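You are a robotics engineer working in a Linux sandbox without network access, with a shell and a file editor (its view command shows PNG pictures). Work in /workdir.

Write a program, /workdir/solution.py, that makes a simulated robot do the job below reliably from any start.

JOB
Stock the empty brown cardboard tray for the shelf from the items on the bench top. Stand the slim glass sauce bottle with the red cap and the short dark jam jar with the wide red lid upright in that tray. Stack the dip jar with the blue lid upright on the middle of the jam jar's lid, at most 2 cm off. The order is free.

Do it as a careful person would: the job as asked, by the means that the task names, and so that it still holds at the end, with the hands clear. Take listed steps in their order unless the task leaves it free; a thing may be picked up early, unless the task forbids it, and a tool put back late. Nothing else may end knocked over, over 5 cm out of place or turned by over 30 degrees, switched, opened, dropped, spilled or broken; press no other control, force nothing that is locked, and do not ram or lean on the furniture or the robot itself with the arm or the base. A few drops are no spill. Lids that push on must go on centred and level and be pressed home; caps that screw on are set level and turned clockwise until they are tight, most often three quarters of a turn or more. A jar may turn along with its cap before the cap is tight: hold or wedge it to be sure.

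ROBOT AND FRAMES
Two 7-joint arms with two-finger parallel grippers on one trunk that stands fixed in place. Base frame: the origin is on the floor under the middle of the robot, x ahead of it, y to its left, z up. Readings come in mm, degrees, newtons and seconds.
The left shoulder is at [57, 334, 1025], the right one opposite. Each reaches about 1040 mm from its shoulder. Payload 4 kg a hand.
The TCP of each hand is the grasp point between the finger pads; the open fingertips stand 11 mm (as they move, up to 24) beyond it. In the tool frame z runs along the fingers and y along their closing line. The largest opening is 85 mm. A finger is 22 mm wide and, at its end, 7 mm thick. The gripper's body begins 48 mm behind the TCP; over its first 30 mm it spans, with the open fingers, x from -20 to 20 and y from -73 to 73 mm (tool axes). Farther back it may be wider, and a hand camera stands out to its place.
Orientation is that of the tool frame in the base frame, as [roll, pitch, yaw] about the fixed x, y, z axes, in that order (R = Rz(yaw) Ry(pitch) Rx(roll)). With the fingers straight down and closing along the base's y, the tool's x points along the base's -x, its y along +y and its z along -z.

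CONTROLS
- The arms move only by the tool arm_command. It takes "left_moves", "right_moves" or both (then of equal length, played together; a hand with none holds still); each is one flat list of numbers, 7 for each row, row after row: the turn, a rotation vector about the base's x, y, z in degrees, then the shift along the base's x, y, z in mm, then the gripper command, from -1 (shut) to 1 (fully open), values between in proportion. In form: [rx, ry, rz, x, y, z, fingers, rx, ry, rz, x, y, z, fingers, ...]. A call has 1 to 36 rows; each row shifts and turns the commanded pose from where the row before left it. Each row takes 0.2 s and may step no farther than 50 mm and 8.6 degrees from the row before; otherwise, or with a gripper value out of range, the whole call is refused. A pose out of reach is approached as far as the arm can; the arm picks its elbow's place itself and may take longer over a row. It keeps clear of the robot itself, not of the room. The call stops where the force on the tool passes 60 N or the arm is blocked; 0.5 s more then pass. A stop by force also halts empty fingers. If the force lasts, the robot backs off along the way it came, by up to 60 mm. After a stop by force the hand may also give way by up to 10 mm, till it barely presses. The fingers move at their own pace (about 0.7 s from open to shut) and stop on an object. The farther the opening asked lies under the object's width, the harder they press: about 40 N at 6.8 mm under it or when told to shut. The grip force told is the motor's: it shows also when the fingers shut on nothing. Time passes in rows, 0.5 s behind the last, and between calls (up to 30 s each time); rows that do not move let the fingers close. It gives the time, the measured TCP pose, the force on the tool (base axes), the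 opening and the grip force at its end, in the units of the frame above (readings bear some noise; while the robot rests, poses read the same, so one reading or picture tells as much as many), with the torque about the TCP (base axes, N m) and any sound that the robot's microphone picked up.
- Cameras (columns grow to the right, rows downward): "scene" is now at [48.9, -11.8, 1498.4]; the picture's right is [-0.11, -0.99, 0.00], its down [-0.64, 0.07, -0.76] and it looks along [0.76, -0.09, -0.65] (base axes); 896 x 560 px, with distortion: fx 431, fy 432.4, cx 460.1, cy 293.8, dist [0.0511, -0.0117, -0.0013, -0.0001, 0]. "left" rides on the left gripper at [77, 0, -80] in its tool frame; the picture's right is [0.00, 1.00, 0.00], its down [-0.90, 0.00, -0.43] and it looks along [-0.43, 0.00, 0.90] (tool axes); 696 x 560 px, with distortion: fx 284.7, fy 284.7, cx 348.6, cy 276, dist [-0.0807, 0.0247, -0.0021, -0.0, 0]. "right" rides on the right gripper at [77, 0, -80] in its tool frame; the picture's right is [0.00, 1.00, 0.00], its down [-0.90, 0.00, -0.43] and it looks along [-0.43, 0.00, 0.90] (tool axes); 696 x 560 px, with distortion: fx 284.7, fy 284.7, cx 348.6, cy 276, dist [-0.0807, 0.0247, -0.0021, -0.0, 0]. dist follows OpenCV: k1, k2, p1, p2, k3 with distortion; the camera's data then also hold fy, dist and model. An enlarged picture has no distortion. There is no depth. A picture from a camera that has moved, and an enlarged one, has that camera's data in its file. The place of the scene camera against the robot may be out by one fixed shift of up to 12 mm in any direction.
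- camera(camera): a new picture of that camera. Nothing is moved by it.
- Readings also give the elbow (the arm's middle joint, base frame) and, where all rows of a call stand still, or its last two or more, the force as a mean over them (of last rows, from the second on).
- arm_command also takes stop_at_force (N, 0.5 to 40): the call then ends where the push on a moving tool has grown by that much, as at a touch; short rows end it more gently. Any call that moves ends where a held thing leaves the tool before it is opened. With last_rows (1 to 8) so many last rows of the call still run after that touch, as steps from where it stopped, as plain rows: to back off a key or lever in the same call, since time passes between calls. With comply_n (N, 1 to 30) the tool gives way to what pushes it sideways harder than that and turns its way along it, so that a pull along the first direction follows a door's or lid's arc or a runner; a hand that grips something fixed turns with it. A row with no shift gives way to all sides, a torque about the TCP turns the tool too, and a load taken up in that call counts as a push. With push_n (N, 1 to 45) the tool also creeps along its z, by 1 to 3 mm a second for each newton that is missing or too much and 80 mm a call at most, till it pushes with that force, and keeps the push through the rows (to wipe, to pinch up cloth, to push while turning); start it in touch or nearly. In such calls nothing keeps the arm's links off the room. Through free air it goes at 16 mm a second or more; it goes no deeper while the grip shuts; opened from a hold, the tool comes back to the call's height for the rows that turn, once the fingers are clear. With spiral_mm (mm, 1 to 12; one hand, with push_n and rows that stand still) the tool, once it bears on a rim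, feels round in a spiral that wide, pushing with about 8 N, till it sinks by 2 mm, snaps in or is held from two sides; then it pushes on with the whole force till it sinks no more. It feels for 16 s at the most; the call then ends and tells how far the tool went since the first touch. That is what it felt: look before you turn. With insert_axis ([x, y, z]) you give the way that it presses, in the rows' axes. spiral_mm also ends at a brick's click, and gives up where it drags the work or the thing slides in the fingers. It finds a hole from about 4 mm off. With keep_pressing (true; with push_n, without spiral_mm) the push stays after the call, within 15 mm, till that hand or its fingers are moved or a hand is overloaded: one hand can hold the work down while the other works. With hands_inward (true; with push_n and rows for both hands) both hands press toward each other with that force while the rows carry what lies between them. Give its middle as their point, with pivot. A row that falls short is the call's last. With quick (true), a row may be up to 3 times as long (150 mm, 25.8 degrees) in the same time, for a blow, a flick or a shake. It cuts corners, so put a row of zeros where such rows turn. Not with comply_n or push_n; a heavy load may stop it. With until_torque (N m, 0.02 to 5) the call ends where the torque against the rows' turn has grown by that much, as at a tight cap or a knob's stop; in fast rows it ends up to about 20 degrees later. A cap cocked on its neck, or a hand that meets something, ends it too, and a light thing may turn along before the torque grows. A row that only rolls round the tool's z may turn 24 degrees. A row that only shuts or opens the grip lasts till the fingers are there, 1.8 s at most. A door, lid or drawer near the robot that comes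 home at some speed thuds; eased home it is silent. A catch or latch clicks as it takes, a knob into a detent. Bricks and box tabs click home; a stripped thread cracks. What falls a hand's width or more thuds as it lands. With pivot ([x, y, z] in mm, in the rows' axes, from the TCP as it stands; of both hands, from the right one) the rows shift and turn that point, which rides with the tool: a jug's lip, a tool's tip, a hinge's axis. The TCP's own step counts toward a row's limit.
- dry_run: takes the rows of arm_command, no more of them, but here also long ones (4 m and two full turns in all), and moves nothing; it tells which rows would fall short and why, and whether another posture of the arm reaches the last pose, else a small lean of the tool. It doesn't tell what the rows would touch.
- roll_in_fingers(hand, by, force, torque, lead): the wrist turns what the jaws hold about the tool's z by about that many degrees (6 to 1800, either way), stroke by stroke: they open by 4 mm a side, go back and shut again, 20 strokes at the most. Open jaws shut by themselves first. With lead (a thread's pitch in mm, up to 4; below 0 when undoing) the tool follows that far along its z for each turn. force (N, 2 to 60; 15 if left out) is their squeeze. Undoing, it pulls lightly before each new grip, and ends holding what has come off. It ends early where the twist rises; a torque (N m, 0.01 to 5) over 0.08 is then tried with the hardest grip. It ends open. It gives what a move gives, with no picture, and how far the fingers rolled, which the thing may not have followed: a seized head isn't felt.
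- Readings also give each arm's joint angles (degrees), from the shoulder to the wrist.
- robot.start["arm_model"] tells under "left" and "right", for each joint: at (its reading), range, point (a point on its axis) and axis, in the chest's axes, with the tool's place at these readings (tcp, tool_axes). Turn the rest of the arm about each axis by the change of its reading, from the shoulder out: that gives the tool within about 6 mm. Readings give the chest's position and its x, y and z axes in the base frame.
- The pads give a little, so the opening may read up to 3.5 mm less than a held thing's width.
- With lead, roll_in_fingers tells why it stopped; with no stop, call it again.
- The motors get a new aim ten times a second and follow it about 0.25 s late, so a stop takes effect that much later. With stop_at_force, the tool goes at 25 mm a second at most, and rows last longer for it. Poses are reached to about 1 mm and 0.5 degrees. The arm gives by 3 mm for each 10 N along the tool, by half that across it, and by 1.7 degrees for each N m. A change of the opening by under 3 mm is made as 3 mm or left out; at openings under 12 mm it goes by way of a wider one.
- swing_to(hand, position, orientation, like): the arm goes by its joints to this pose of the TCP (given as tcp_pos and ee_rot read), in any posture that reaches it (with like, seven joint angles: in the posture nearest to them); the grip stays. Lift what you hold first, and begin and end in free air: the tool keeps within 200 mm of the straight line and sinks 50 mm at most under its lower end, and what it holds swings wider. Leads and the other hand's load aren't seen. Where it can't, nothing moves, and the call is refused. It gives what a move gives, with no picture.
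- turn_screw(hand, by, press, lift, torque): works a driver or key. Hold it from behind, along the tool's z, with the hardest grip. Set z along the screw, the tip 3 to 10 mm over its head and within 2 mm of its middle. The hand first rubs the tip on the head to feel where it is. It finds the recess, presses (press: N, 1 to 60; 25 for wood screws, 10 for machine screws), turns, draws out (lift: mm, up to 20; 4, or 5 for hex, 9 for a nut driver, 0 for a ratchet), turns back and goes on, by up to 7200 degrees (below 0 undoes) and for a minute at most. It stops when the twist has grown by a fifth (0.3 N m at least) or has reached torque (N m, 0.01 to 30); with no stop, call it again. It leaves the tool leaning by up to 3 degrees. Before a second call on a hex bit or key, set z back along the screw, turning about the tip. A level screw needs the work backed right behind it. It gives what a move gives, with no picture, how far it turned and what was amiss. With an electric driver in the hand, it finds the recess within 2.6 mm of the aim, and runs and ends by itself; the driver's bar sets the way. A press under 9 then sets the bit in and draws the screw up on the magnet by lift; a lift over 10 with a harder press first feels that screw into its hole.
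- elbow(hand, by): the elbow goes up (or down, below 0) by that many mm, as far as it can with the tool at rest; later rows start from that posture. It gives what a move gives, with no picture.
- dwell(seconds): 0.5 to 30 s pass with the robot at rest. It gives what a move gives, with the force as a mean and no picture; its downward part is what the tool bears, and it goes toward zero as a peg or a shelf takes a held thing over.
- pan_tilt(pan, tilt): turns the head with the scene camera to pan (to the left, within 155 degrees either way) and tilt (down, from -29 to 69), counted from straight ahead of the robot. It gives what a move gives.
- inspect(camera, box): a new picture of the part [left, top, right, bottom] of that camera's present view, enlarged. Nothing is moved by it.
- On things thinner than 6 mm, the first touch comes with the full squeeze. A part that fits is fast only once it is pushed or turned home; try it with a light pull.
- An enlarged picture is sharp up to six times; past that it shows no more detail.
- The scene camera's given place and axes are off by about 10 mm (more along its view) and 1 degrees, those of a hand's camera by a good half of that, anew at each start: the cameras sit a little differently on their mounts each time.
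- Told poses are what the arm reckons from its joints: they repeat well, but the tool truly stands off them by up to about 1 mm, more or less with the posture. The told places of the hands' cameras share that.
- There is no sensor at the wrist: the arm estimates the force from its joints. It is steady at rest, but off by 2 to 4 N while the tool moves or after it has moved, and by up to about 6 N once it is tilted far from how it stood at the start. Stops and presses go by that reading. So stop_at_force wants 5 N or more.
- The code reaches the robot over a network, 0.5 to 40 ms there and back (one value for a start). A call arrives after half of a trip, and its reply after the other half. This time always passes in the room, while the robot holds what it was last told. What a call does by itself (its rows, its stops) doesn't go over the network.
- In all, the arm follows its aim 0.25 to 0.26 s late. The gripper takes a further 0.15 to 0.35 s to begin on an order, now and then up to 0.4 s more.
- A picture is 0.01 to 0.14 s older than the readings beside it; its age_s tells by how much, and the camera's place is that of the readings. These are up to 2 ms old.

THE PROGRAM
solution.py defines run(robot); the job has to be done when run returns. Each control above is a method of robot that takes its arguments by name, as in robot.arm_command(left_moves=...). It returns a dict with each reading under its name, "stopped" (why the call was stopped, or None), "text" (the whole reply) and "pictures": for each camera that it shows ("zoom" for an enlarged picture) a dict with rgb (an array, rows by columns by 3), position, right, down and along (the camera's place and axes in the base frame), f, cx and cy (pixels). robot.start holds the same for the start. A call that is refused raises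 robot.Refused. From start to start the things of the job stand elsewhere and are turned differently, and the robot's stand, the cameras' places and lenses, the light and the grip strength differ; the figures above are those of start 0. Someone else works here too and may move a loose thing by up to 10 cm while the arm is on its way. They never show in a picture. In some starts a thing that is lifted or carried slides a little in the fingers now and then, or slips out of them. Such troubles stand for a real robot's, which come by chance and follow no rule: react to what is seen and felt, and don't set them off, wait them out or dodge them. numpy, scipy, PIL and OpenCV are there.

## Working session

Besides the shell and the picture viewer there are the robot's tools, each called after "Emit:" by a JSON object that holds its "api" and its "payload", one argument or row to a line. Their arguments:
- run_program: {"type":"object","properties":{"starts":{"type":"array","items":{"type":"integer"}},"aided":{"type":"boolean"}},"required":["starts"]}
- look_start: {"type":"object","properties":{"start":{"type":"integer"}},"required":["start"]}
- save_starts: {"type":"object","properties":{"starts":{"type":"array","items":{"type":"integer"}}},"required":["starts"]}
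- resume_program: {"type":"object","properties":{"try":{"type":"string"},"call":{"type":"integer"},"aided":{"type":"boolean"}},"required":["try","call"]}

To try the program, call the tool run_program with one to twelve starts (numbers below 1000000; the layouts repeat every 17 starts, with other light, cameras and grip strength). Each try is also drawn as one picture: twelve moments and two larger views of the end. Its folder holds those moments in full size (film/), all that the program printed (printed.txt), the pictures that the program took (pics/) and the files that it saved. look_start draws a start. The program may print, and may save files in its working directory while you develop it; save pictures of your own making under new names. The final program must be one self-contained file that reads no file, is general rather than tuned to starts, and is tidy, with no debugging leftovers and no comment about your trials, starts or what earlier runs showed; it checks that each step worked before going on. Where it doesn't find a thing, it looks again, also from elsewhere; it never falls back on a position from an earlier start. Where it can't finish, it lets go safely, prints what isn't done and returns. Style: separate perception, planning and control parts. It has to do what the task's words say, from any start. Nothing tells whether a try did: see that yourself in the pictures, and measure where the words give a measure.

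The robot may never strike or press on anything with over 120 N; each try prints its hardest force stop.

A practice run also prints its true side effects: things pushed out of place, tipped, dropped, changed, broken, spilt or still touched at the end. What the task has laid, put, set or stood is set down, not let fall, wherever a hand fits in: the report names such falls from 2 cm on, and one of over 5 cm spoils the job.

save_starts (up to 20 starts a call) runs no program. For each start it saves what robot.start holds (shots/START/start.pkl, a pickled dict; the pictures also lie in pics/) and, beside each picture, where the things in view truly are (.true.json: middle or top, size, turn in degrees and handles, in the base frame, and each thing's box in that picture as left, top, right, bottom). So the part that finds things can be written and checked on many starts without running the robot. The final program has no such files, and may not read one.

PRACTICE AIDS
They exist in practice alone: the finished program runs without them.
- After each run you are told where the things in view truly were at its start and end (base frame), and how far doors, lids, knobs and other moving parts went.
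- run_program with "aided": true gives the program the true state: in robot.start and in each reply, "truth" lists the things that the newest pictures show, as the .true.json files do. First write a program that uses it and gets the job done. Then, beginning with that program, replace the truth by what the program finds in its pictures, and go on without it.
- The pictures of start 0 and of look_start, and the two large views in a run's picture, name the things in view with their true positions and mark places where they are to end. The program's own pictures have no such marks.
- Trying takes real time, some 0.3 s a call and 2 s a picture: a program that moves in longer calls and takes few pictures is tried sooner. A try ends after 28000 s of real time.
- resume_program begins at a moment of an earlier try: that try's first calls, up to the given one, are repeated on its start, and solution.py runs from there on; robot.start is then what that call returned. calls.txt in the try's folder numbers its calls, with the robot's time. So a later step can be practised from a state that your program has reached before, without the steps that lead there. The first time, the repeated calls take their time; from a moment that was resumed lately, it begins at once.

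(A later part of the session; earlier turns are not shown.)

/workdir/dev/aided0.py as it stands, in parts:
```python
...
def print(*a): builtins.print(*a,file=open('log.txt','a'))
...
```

View /workdir/runs/024_start3011/film.png

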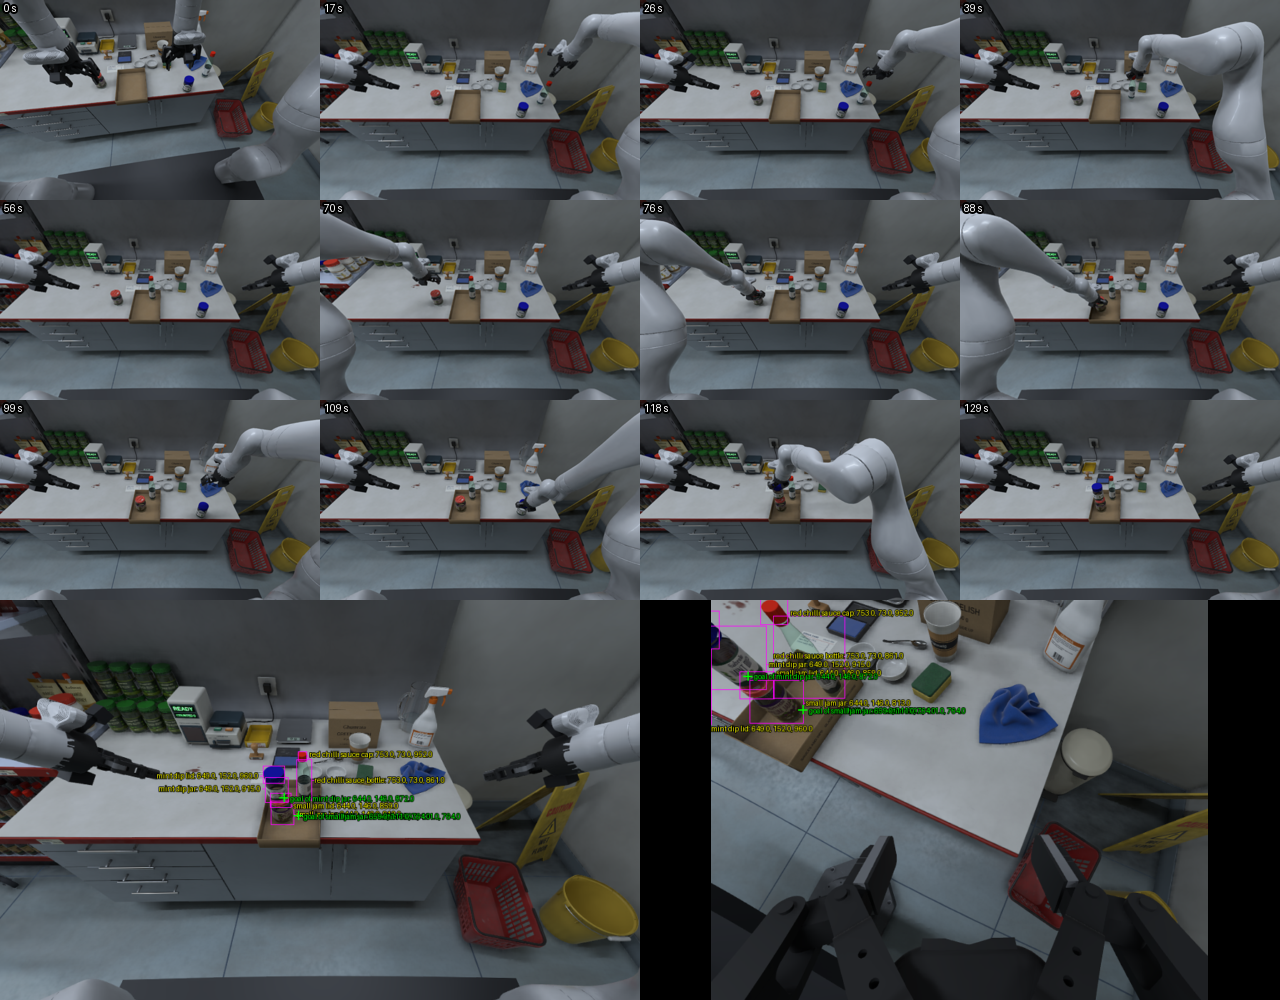

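Emit:
{"api": "run_program", "payload": {
  "starts": [3012,3013,3014,3015,3016,3017,3018,3019,3020,3021,3022,3023],
  "aided": false
}}

```text
start 3012: the program ran to its end; ended at 121 s after 125 calls; force stops 0; side effects: none; picture: runs/025_start3012/film.png
truly, at the start (base frame, mm): red chilli sauce bottle middle [644.0, -180.0, 857.0], turned -133.0 degrees; delivery tray top [617.0, 86.0, 764.0], turned -81.0 degrees; small jam jar middle [682.0, 328.0, 809.0], turned 75.0 degrees; mint dip jar middle [659.0, -284.0, 810.0], turned -96.0 degrees; small jam lid middle [682.0, 328.0, 855.0], turned 75.0 degrees; red chilli sauce cap middle [644.0, -180.0, 948.0], turned -133.0 degrees; mint dip lid middle [659.0, -284.0, 854.0], turned -96.0 degrees; cardboard delivery tray middle [617.0, 86.0, 782.0], turned -81.0 degrees
truly, at the end (base frame, mm): red chilli sauce bottle middle [672.0, 6.0, 861.0], turned -120.0 degrees; delivery tray top [617.0, 86.0, 764.0], turned -81.0 degrees; small jam jar middle [585.0, 126.0, 813.0], turned 54.0 degrees; mint dip jar middle [586.0, 128.0, 915.0], turned -60.0 degrees; small jam lid middle [585.0, 126.0, 859.0], turned 54.0 degrees; mint dip lid middle [586.0, 128.0, 960.0], turned -60.0 degrees
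truly, parts that move: relish carton front flap turns from 0 (shut) to 150 (open) degrees: -0 at the start, -0 to -0 on the way, -0 at the end; clear key slides from 0 (shut) to 3 (open) mm: -0 at the start, -0 to -0 on the way, -0 at the end; print key slides from 0 (shut) to 3 (open) mm: -0 at the start, -0 to -0 on the way, -0 at the end; power switch slides from 0 (shut) to 10 (open) mm: 10 at the start, 10 to 10 on the way, 10 at the end; left stock cupboard door turns from 0 (shut) to 108 (open) degrees: 0 at the start, 0 to 0 on the way, 0 at the end; spray bottle trigger turns from 0 (shut) to 20 (open) degrees: -0 at the start, -0 to -0 on the way, -0 at the end; right stock cupboard door turns from 0 (shut) to 108 (open) degrees: 0 at the start, 0 to 0 on the way, 0 at the end
Done: the bottle and the jam jar stand in the tray, and the dip jar stands on the jam jar, 1 mm off its middle.

start 3013: the program ran to its end; ended at 127 s after 129 calls; force stops 0; side effects: none; picture: runs/025_start3013/film.png
truly, at the start (base frame, mm): red chilli sauce bottle middle [737.0, -319.0, 857.0], turned 44.0 degrees; delivery tray top [666.0, -39.0, 764.0], turned -86.0 degrees; small jam jar middle [623.0, 329.0, 809.0], turned -169.0 degrees; mint dip jar middle [635.0, -385.0, 810.0], turned -91.0 degrees; small jam lid middle [623.0, 329.0, 855.0], turned -169.0 degrees; cardboard delivery tray middle [666.0, -39.0, 782.0], turned -86.0 degrees
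truly, at the end (base frame, mm): red chilli sauce bottle middle [724.0, -125.0, 861.0], turned 60.0 degrees; delivery tray top [666.0, -39.0, 764.0], turned -86.0 degrees; small jam jar middle [645.0, 1.0, 813.0], turned 162.0 degrees; mint dip jar middle [644.0, 3.0, 915.0], turned -56.0 degrees; small jam lid middle [645.0, 1.0, 859.0], turned 162.0 degrees; red chilli sauce cap middle [724.0, -125.0, 952.0], turned 60.0 degrees
truly, parts that move: relish carton front flap turns from 0 (shut) to 150 (open) degrees: -0 at the start, -0 to -0 on the way, -0 at the end; spray bottle trigger turns from 0 (shut) to 20 (open) degrees: -0 at the start, -0 to -0 on the way, -0 at the end; left stock cupboard door turns from 0 (shut) to 108 (open) degrees: 0 at the start, 0 to 0 on the way, 0 at the end; right stock cupboard door turns from 0 (shut) to 108 (open) degrees: 0 at the start, 0 to 0 on the way, 0 at the end
Done: the bottle and the jam jar stand in the tray, and the dip jar stands on the jam jar, 1 mm off its middle.

start 3014: the program ran to its end; ended at 127 s after 129 calls; force stops 0; side effects: none; picture: runs/025_start3014/film.png
truly, at the start (base frame, mm): red chilli sauce bottle middle [767.0, -257.0, 857.0], turned -149.0 degrees; delivery tray top [620.0, -17.0, 764.0], turned -84.0 degrees; small jam jar middle [705.0, 344.0, 809.0], turned -110.0 degrees; mint dip jar middle [635.0, -371.0, 810.0], turned 30.0 degrees; small jam lid middle [705.0, 344.0, 855.0], turned -110.0 degrees; cardboard delivery tray middle [620.0, -17.0, 782.0], turned -84.0 degrees
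truly, at the end (base frame, mm): red chilli sauce bottle middle [671.0, -107.0, 861.0], turned -135.0 degrees; delivery tray top [620.0, -17.0, 764.0], turned -84.0 degrees; small jam jar middle [600.0, 22.0, 813.0], turned -136.0 degrees; mint dip jar middle [599.0, 23.0, 915.0], turned 68.0 degrees; small jam lid middle [600.0, 22.0, 859.0], turned -136.0 degrees; red chilli sauce cap middle [671.0, -107.0, 952.0], turned -135.0 degrees; mint dip lid middle [599.0, 23.0, 960.0], turned 68.0 degrees; microfibre cloth middle [829.0, -399.0, 773.0], its own corners [[839.0, -330.0, 763.0], [908.0, -427.0, 774.0], [835.0, -513.0, 778.0], [715.0, -352.0, 763.0]], 56% lying open
truly, parts that move: relish carton front flap turns from 0 (shut) to 150 (open) degrees: -0 at the start, -0 to -0 on the way, -0 at the end; spray bottle trigger turns from 0 (shut) to 20 (open) degrees: -0 at the start, -0 to -0 on the way, -0 at the end; relish carton right flap turns from 0 (shut) to 150 (open) degrees: -0 at the start, -0 to -0 on the way, -0 at the end; clear key slides from 0 (shut) to 3 (open) mm: -0 at the start, -0 to -0 on the way, -0 at the end; print key slides from 0 (shut) to 3 (open) mm: -0 at the start, -0 to -0 on the way, -0 at the end; power switch slides from 0 (shut) to 10 (open) mm: 10 at the start, 10 to 10 on the way, 10 at the end; label printer hood turns from 0 (shut) to 100 (open) degrees: -0 at the start, -0 to -0 on the way, -0 at the end; left stock cupboard door turns from 0 (shut) to 108 (open) degrees: 0 at the start, 0 to 0 on the way, 0 at the end
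Done: the bottle and the jam jar stand in the tray, and the dip jar stands on the jam jar, 2 mm off its middle.

start 3015: the program ran to its end; ended at 119 s after 129 calls; force stops 0; side effects: none; picture: runs/025_start3015/film.png
truly, at the start (base frame, mm): red chilli sauce bottle middle [585.0, -401.0, 857.0], turned 88.0 degrees; delivery tray top [604.0, -31.0, 764.0], turned 1.0 degrees; small jam jar middle [661.0, 156.0, 809.0], turned 148.0 degrees; mint dip jar middle [532.0, -283.0, 810.0], turned 9.0 degrees; small jam lid middle [661.0, 156.0, 855.0], turned 148.0 degrees; red chilli sauce cap middle [585.0, -401.0, 948.0], turned 88.0 degrees; mint dip lid middle [532.0, -283.0, 854.0], turned 9.0 degrees
truly, at the end (base frame, mm): red chilli sauce bottle middle [700.0, -72.0, 861.0], turned 116.0 degrees; delivery tray top [604.0, -31.0, 764.0], turned 1.0 degrees; small jam jar middle [581.0, 4.0, 813.0], turned 132.0 degrees; mint dip jar middle [580.0, 3.0, 915.0], turned 39.0 degrees; small jam lid middle [581.0, 4.0, 859.0], turned 132.0 degrees; red chilli sauce cap middle [700.0, -72.0, 952.0], turned 116.0 degrees; mint dip lid middle [580.0, 3.0, 960.0], turned 39.0 degrees; microfibre cloth middle [829.0, -399.0, 773.0], its own corners [[839.0, -330.0, 763.0], [908.0, -427.0, 774.0], [835.0, -513.0, 778.0], [715.0, -352.0, 763.0]], 56% lying open
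truly, parts that move: relish carton front flap turns from 0 (shut) to 150 (open) degrees: -0 at the start, -0 to -0 on the way, -0 at the end; left stock cupboard door turns from 0 (shut) to 108 (open) degrees: 0 at the start, 0 to 0 on the way, 0 at the end; right stock cupboard door turns from 0 (shut) to 108 (open) degrees: 0 at the start, 0 to 0 on the way, 0 at the end
Done: the bottle and the jam jar stand in the tray, and the dip jar stands on the jam jar, 2 mm off its middle.

start 3016: the program ran to its end; ended at 125 s after 129 calls; force stops 0; side effects: none; picture: runs/025_start3016/film.png
truly, at the start (base frame, mm): red chilli sauce bottle middle [665.0, -438.0, 857.0], turned 147.0 degrees; delivery tray top [750.0, 0.0, 764.0], turned -90.0 degrees; small jam jar middle [801.0, 236.0, 809.0], turned 178.0 degrees; mint dip jar middle [758.0, -460.0, 810.0], turned -91.0 degrees; small jam lid middle [801.0, 236.0, 855.0], turned 178.0 degrees; red chilli sauce cap middle [665.0, -438.0, 948.0], turned 147.0 degrees
truly, at the end (base frame, mm): red chilli sauce bottle middle [792.0, -89.0, 861.0], turned 175.0 degrees; delivery tray top [750.0, 0.0, 764.0], turned -90.0 degrees; small jam jar middle [731.0, 46.0, 813.0], turned 162.0 degrees; mint dip jar middle [731.0, 47.0, 915.0], turned -52.0 degrees; small jam lid middle [731.0, 46.0, 859.0], turned 162.0 degrees
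truly, parts that move: relish carton front flap turns from 0 (shut) to 150 (open) degrees: -0 at the start, -0 to -0 on the way, -0 at the end; clear key slides from 0 (shut) to 3 (open) mm: -0 at the start, -0 to -0 on the way, -0 at the end; print key slides from 0 (shut) to 3 (open) mm: -0 at the start, -0 to -0 on the way, -0 at the end; power switch slides from 0 (shut) to 10 (open) mm: 10 at the start, 10 to 10 on the way, 10 at the end; left stock cupboard door turns from 0 (shut) to 108 (open) degrees: 0 at the start, 0 to 0 on the way, 0 at the end; spray bottle trigger turns from 0 (shut) to 20 (open) degrees: -0 at the start, -0 to -0 on the way, -0 at the end; right stock cupboard door turns from 0 (shut) to 108 (open) degrees: 0 at the start, 0 to 0 on the way, 0 at the end
Done: the bottle and the jam jar stand in the tray, and the dip jar stands on the jam jar, 2 mm off its middle.

start 3017: the program ran to its end; ended at 118 s after 125 calls; force stops 0; side effects: none; picture: runs/025_start3017/film.png
truly, at the start (base frame, mm): red chilli sauce bottle middle [652.0, -248.0, 857.0], turned 105.0 degrees; delivery tray top [697.0, -45.0, 764.0], turned -100.0 degrees; small jam jar middle [703.0, 173.0, 809.0], turned 92.0 degrees; mint dip jar middle [690.0, -455.0, 810.0], turned -98.0 degrees; small jam lid middle [703.0, 173.0, 855.0], turned 92.0 degrees; red chilli sauce cap middle [652.0, -248.0, 948.0], turned 105.0 degrees
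truly, at the end (base frame, mm): red chilli sauce bottle middle [727.0, -141.0, 861.0], turned 114.0 degrees; delivery tray top [697.0, -45.0, 764.0], turned -100.0 degrees; small jam jar middle [682.0, 3.0, 813.0], turned 78.0 degrees; mint dip jar middle [680.0, 3.0, 915.0], turned -51.0 degrees; small jam lid middle [682.0, 3.0, 859.0], turned 78.0 degrees; red chilli sauce cap middle [727.0, -141.0, 952.0], turned 114.0 degrees
truly, parts that move: left stock cupboard door turns from 0 (shut) to 108 (open) degrees: 0 at the start, 0 to 0 on the way, 0 at the end; right stock cupboard door turns from 0 (shut) to 108 (open) degrees: 0 at the start, 0 to 0 on the way, 0 at the end
Done: the bottle and the jam jar stand in the tray, and the dip jar stands on the jam jar, 2 mm off its middle.

start 3018: the program ran to its end; ended at 126 s after 133 calls; force stops 0; side effects: none; picture: runs/025_start3018/film.png
truly, at the start (base frame, mm): red chilli sauce bottle middle [578.0, -374.0, 857.0], turned -71.0 degrees; delivery tray top [700.0, 0.0, 764.0], turned -90.0 degrees; small jam jar middle [738.0, 212.0, 809.0], turned 97.0 degrees; mint dip jar middle [611.0, -457.0, 810.0], turned 179.0 degrees; small jam lid middle [738.0, 212.0, 855.0], turned 97.0 degrees; mint dip lid middle [611.0, -457.0, 854.0], turned 179.0 degrees; cardboard delivery tray middle [700.0, 0.0, 782.0], turned -90.0 degrees
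truly, at the end (base frame, mm): red chilli sauce bottle middle [746.0, -93.0, 861.0], turned -46.0 degrees; delivery tray top [700.0, 0.0, 764.0], turned -90.0 degrees; small jam jar middle [683.0, 38.0, 813.0], turned 80.0 degrees; mint dip jar middle [680.0, 39.0, 915.0], turned -134.0 degrees; small jam lid middle [683.0, 38.0, 859.0], turned 80.0 degrees; red chilli sauce cap middle [746.0, -93.0, 952.0], turned -46.0 degrees; mint dip lid middle [680.0, 39.0, 960.0], turned -134.0 degrees
truly, parts that move: relish carton front flap turns from 0 (shut) to 150 (open) degrees: -0 at the start, -0 to -0 on the way, -0 at the end; clear key slides from 0 (shut) to 3 (open) mm: -0 at the start, -0 to -0 on the way, -0 at the end; power switch slides from 0 (shut) to 10 (open) mm: 10 at the start, 10 to 10 on the way, 10 at the end; print key slides from 0 (shut) to 3 (open) mm: -0 at the start, -0 to -0 on the way, -0 at the end; left stock cupboard door turns from 0 (shut) to 108 (open) degrees: 0 at the start, 0 to 0 on the way, 0 at the end; check scale tare button slides from 0 (shut) to 2 (open) mm: -0 at the start, -0 to -0 on the way, -0 at the end; right stock cupboard door turns from 0 (shut) to 108 (open) degrees: 0 at the start, 0 to 0 on the way, 0 at the end
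Done: the bottle and the jam jar stand in the tray, and the dip jar stands on the jam jar, 4 mm off its middle.

start 3019: the program ran to its end; ended at 143 s after 158 calls; force stops 0; side effects: none; picture: runs/025_start3019/film.png
truly, at the start (base frame, mm): red chilli sauce bottle middle [664.0, -401.0, 857.0], turned -157.0 degrees; delivery tray top [750.0, 50.0, 764.0], turned -90.0 degrees; small jam jar middle [766.0, 267.0, 809.0], turned 114.0 degrees; mint dip jar middle [749.0, -327.0, 810.0], turned -8.0 degrees; small jam lid middle [766.0, 267.0, 855.0], turned 114.0 degrees; red chilli sauce cap middle [664.0, -401.0, 948.0], turned -157.0 degrees; mint dip lid middle [749.0, -327.0, 854.0], turned -8.0 degrees
truly, at the end (base frame, mm): red chilli sauce bottle middle [798.0, -41.0, 861.0], turned -129.0 degrees; delivery tray top [750.0, 50.0, 764.0], turned -90.0 degrees; small jam jar middle [732.0, 94.0, 813.0], turned 100.0 degrees; mint dip jar middle [732.0, 95.0, 915.0], turned 21.0 degrees; small jam lid middle [732.0, 94.0, 859.0], turned 100.0 degrees; mint dip lid middle [732.0, 95.0, 960.0], turned 21.0 degrees
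truly, parts that move: relish carton front flap turns from 0 (shut) to 150 (open) degrees: -0 at the start, -0 to -0 on the way, -0 at the end; clear key slides from 0 (shut) to 3 (open) mm: -0 at the start, -0 to -0 on the way, -0 at the end; power switch slides from 0 (shut) to 10 (open) mm: 10 at the start, 10 to 10 on the way, 10 at the end; left stock cupboard door turns from 0 (shut) to 108 (open) degrees: 0 at the start, 0 to 0 on the way, 0 at the end; print key slides from 0 (shut) to 3 (open) mm: -0 at the start, -0 to -0 on the way, -0 at the end; spray bottle trigger turns from 0 (shut) to 20 (open) degrees: -0 at the start, -0 to -0 on the way, -0 at the end; right stock cupboard door turns from 0 (shut) to 108 (open) degrees: 0 at the start, 0 to 0 on the way, 0 at the end
Looking again: the jam jar is slipping out of the fingers.
Done: the bottle and the jam jar stand in the tray, and the dip jar stands on the jam jar, 3 mm off its middle.

start 3020: the program ran to its end; ended at 131 s after 129 calls; force stops 0; side effects: none; picture: runs/025_start3020/film.png
truly, at the start (base frame, mm): red chilli sauce bottle middle [839.0, -276.0, 857.0], turned 146.0 degrees; delivery tray top [613.0, 40.0, 764.0], turned 93.0 degrees; small jam jar middle [713.0, 253.0, 809.0], turned 11.0 degrees; mint dip jar middle [648.0, -350.0, 810.0], turned 14.0 degrees; small jam lid middle [713.0, 253.0, 855.0], turned 11.0 degrees; cardboard delivery tray middle [613.0, 40.0, 782.0], turned 93.0 degrees
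truly, at the end (base frame, mm): red chilli sauce bottle middle [664.0, -49.0, 861.0], turned 167.0 degrees; delivery tray top [613.0, 40.0, 764.0], turned 93.0 degrees; small jam jar middle [599.0, 84.0, 813.0], turned -7.0 degrees; mint dip jar middle [598.0, 84.0, 915.0], turned 53.0 degrees; small jam lid middle [599.0, 84.0, 859.0], turned -7.0 degrees; mint dip lid middle [598.0, 84.0, 960.0], turned 53.0 degrees; red chilli sauce cap middle [664.0, -49.0, 952.0], turned 167.0 degrees; microfibre cloth middle [829.0, -399.0, 773.0], its own corners [[839.0, -330.0, 763.0], [908.0, -427.0, 774.0], [835.0, -513.0, 778.0], [715.0, -352.0, 763.0]], 56% lying open
truly, parts that move: relish carton front flap turns from 0 (shut) to 150 (open) degrees: -0 at the start, -0 to -0 on the way, -0 at the end; spray bottle trigger turns from 0 (shut) to 20 (open) degrees: -0 at the start, -0 to -0 on the way, -0 at the end; relish carton back flap turns from 0 (shut) to 150 (open) degrees: -0 at the start, -0 to -0 on the way, -0 at the end; relish carton right flap turns from 0 (shut) to 150 (open) degrees: -0 at the start, -0 to -0 on the way, -0 at the end; clear key slides from 0 (shut) to 3 (open) mm: -0 at the start, -0 to -0 on the way, -0 at the end; print key slides from 0 (shut) to 3 (open) mm: -0 at the start, -0 to -0 on the way, -0 at the end; power switch slides from 0 (shut) to 10 (open) mm: 10 at the start, 10 to 10 on the way, 10 at the end; check scale tare button slides from 0 (shut) to 2 (open) mm: -0 at the start, -0 to -0 on the way, -0 at the end
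Done: the bottle and the jam jar stand in the tray, and the dip jar stands on the jam jar, 1 mm off its middle.

start 3021: the program ran to its end; ended at 129 s after 129 calls; force stops 0; side effects: none; picture: runs/025_start3021/film.png
truly, at the start (base frame, mm): red chilli sauce bottle middle [666.0, -315.0, 857.0], turned 79.0 degrees; delivery tray top [588.0, 39.0, 764.0], turned 96.0 degrees; small jam jar middle [565.0, 269.0, 809.0], turned 66.0 degrees; mint dip jar middle [599.0, -407.0, 810.0], turned 18.0 degrees; small jam lid middle [565.0, 269.0, 855.0], turned 66.0 degrees; mint dip lid middle [599.0, -407.0, 854.0], turned 18.0 degrees
truly, at the end (base frame, mm): red chilli sauce bottle middle [641.0, -47.0, 861.0], turned 104.0 degrees; delivery tray top [588.0, 39.0, 764.0], turned 96.0 degrees; small jam jar middle [586.0, 92.0, 813.0], turned 50.0 degrees; mint dip jar middle [587.0, 93.0, 915.0], turned 61.0 degrees; small jam lid middle [586.0, 92.0, 859.0], turned 50.0 degrees; mint dip lid middle [587.0, 93.0, 960.0], turned 61.0 degrees; red chilli sauce cap middle [641.0, -47.0, 952.0], turned 104.0 degrees
truly, parts that move: spray bottle trigger turns from 0 (shut) to 20 (open) degrees: -0 at the start, -0 to -0 on the way, -0 at the end; relish carton front flap turns from 0 (shut) to 150 (open) degrees: -0 at the start, -0 to -0 on the way, -0 at the end; left stock cupboard door turns from 0 (shut) to 108 (open) degrees: 0 at the start, 0 to 0 on the way, 0 at the end; right stock cupboard door turns from 0 (shut) to 108 (open) degrees: 0 at the start, 0 to 0 on the way, 0 at the end
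Done: the bottle and the jam jar stand in the tray, and the dip jar stands on the jam jar, 1 mm off its middle.

start 3022: the program ran to its end; ended at 128 s after 129 calls; force stops 0; side effects: none; picture: runs/025_start3022/film.png
truly, at the start (base frame, mm): red chilli sauce bottle middle [722.0, -327.0, 857.0], turned 37.0 degrees; delivery tray top [642.0, 21.0, 764.0], turned -90.0 degrees; small jam jar middle [615.0, 276.0, 809.0], turned -82.0 degrees; mint dip jar middle [599.0, -462.0, 810.0], turned 94.0 degrees; small jam lid middle [615.0, 276.0, 855.0], turned -82.0 degrees; mint dip lid middle [599.0, -462.0, 854.0], turned 94.0 degrees; cardboard delivery tray middle [642.0, 21.0, 782.0], turned -90.0 degrees
truly, at the end (base frame, mm): red chilli sauce bottle middle [689.0, -70.0, 861.0], turned 59.0 degrees; delivery tray top [642.0, 21.0, 764.0], turned -90.0 degrees; small jam jar middle [635.0, 70.0, 813.0], turned -101.0 degrees; mint dip jar middle [635.0, 71.0, 915.0], turned 143.0 degrees; small jam lid middle [635.0, 70.0, 859.0], turned -101.0 degrees; mint dip lid middle [635.0, 71.0, 960.0], turned 143.0 degrees; red chilli sauce cap middle [689.0, -70.0, 952.0], turned 59.0 degrees
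truly, parts that move: spray bottle trigger turns from 0 (shut) to 20 (open) degrees: -0 at the start, -0 to -0 on the way, -0 at the end; relish carton front flap turns from 0 (shut) to 150 (open) degrees: -0 at the start, -0 to -0 on the way, -0 at the end; relish carton right flap turns from 0 (shut) to 150 (open) degrees: -0 at the start, -0 to -0 on the way, -0 at the end; power switch slides from 0 (shut) to 10 (open) mm: 10 at the start, 10 to 10 on the way, 10 at the end; clear key slides from 0 (shut) to 3 (open) mm: -0 at the start, -0 to -0 on the way, -0 at the end; left stock cupboard door turns from 0 (shut) to 108 (open) degrees: 0 at the start, 0 to 0 on the way, 0 at the end; right stock cupboard door turns from 0 (shut) to 108 (open) degrees: 0 at the start, 0 to 0 on the way, 0 at the end
Done: the bottle and the jam jar stand in the tray, and the dip jar stands on the jam jar, 1 mm off its middle.

start 3023: the program ran to its end; ended at 129 s after 133 calls; force stops 0; side effects: none; picture: runs/025_start3023/film.png
truly, at the start (base frame, mm): red chilli sauce bottle middle [652.0, -211.0, 857.0], turned -134.0 degrees; delivery tray top [639.0, 84.0, 764.0], turned 80.0 degrees; small jam jar middle [728.0, 419.0, 809.0], turned -128.0 degrees; mint dip jar middle [633.0, -359.0, 810.0], turned -85.0 degrees; small jam lid middle [728.0, 419.0, 855.0], turned -128.0 degrees; mint dip lid middle [633.0, -359.0, 854.0], turned -85.0 degrees; cardboard delivery tray middle [639.0, 84.0, 782.0], turned 80.0 degrees
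truly, at the end (base frame, mm): red chilli sauce bottle middle [670.0, -11.0, 861.0], turned -118.0 degrees; delivery tray top [639.0, 84.0, 764.0], turned 80.0 degrees; small jam jar middle [639.0, 136.0, 813.0], turned -154.0 degrees; mint dip jar middle [640.0, 137.0, 915.0], turned -43.0 degrees; small jam lid middle [639.0, 136.0, 859.0], turned -154.0 degrees; mint dip lid middle [640.0, 137.0, 960.0], turned -43.0 degrees
truly, parts that move: clear key slides from 0 (shut) to 3 (open) mm: -0 at the start, -0 to -0 on the way, -0 at the end; power switch slides from 0 (shut) to 10 (open) mm: 10 at the start, 10 to 10 on the way, 10 at the end; print key slides from 0 (shut) to 3 (open) mm: -0 at the start, -0 to -0 on the way, -0 at the end; left stock cupboard door turns from 0 (shut) to 108 (open) degrees: 0 at the start, 0 to 0 on the way, 0 at the end; right stock cupboard door turns from 0 (shut) to 108 (open) degrees: 0 at the start, 0 to 0 on the way, 0 at the end
Done: the bottle and the jam jar stand in the tray, and the dip jar stands on the jam jar, 1 mm off its middle.
```

View /workdir/runs/025_start3019/film.png

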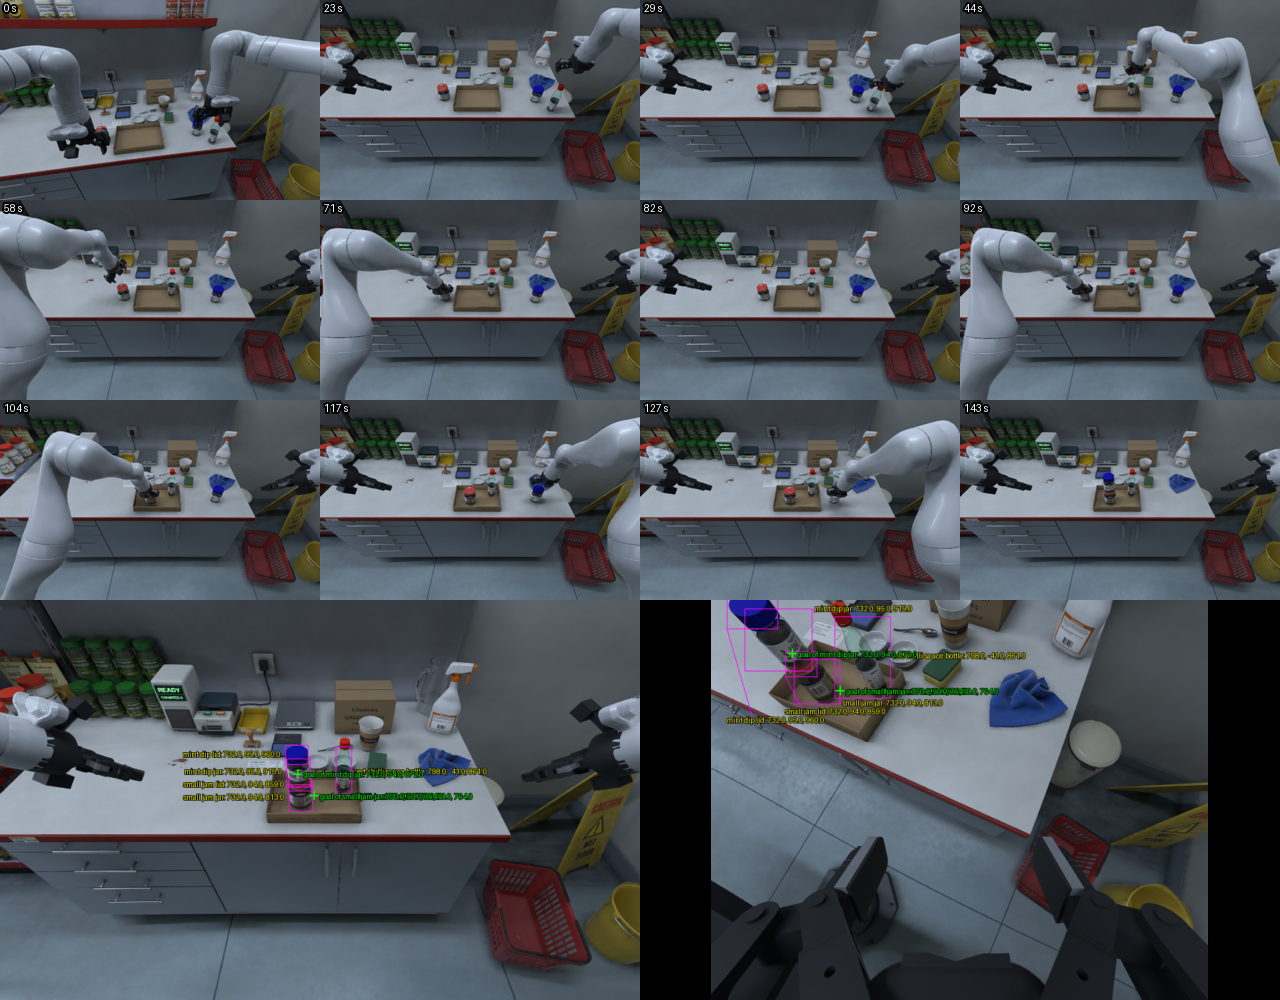

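```bash
cd /workdir && cmp solution.py dev/clean.py && echo "solution is the clean build"; ls runs/025_start3019; grep -l "Looking again" runs/02[45]_*/printed.txt; sed -n 60,112p runs/025_start3019/calls.txt | cut -c1-150
python3 - <<'E'
import numpy as np
# true end places (jam x,y, dip x,y) as reported for starts 3000..3023
d=np.array([[687,2,685,2],[678,44,679,47],[728,96,728,97],[604,85,604,85],[586,84,585,85],[624,61,625,62],[629,133,629,134],[672,81,670,81],[630,95,630,97],[586,110,583,112],[689,102,688,103],[644,146,649,152],[585,126,586,128],[645,1,644,3],[600,22,599,23],[581,4,580,3],[731,46,731,47],[682,3,680,3],[683,38,680,39],[732,94,732,95],[599,84,598,84],[586,92,587,93],[635,70,635,71],[639,136,640,137]])
o=np.hypot(*(d[:,:2]-d[:,2:]).T); print(len(o), o.round(1), o.max())
E
```

```text
solution is the clean build
calls.txt
film
film.png
pics
printed.txt
solution.py
runs/025_start3019/printed.txt
60 64.7 s camera
61 65.1 s camera
62 65.1 s camera
63 65.2 s camera
64 66.7 s arm_command
65 66.7 s camera
66 66.7 s camera
67 66.8 s camera
68 70.8 s arm_command
69 70.8 s camera
70 70.8 s camera
71 70.8 s camera
72 73.0 s arm_command
73 73.0 s camera
74 75.0 s arm_command
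75 75.0 s camera
76 75.1 s camera
77 75.1 s camera
78 75.9 s arm_command
79 75.9 s camera
80 75.9 s camera
81 76.0 s camera
82 76.7 s arm_command
83 77.9 s arm_command
84 80.0 s arm_command
85 82.3 s arm_command
86 82.3 s camera
87 82.3 s camera
88 82.3 s camera
89 85.7 s arm_command
90 85.7 s camera
91 85.7 s camera
92 85.8 s camera
93 88.0 s arm_command
94 88.0 s camera
95 88.0 s camera
96 88.0 s camera
97 92.1 s arm_command
98 92.1 s camera
99 92.1 s camera
100 92.2 s camera
101 94.3 s arm_command
102 94.3 s camera
103 95.6 s arm_command
104 95.6 s camera
105 95.7 s camera
106 95.7 s camera
107 98.8 s arm_command
108 98.8 s camera
109 98.8 s camera
110 98.9 s camera
111 101.9 s arm_command
112 104.2 s arm_command
24 [2.  3.2 1.  0.  1.4 1.4 1.  2.  2.  3.6 1.4 7.8 2.2 2.2 1.4 1.4 1.  2.
 3.2 1.  1.  1.4 1.  1.4] 7.810249675906654
```

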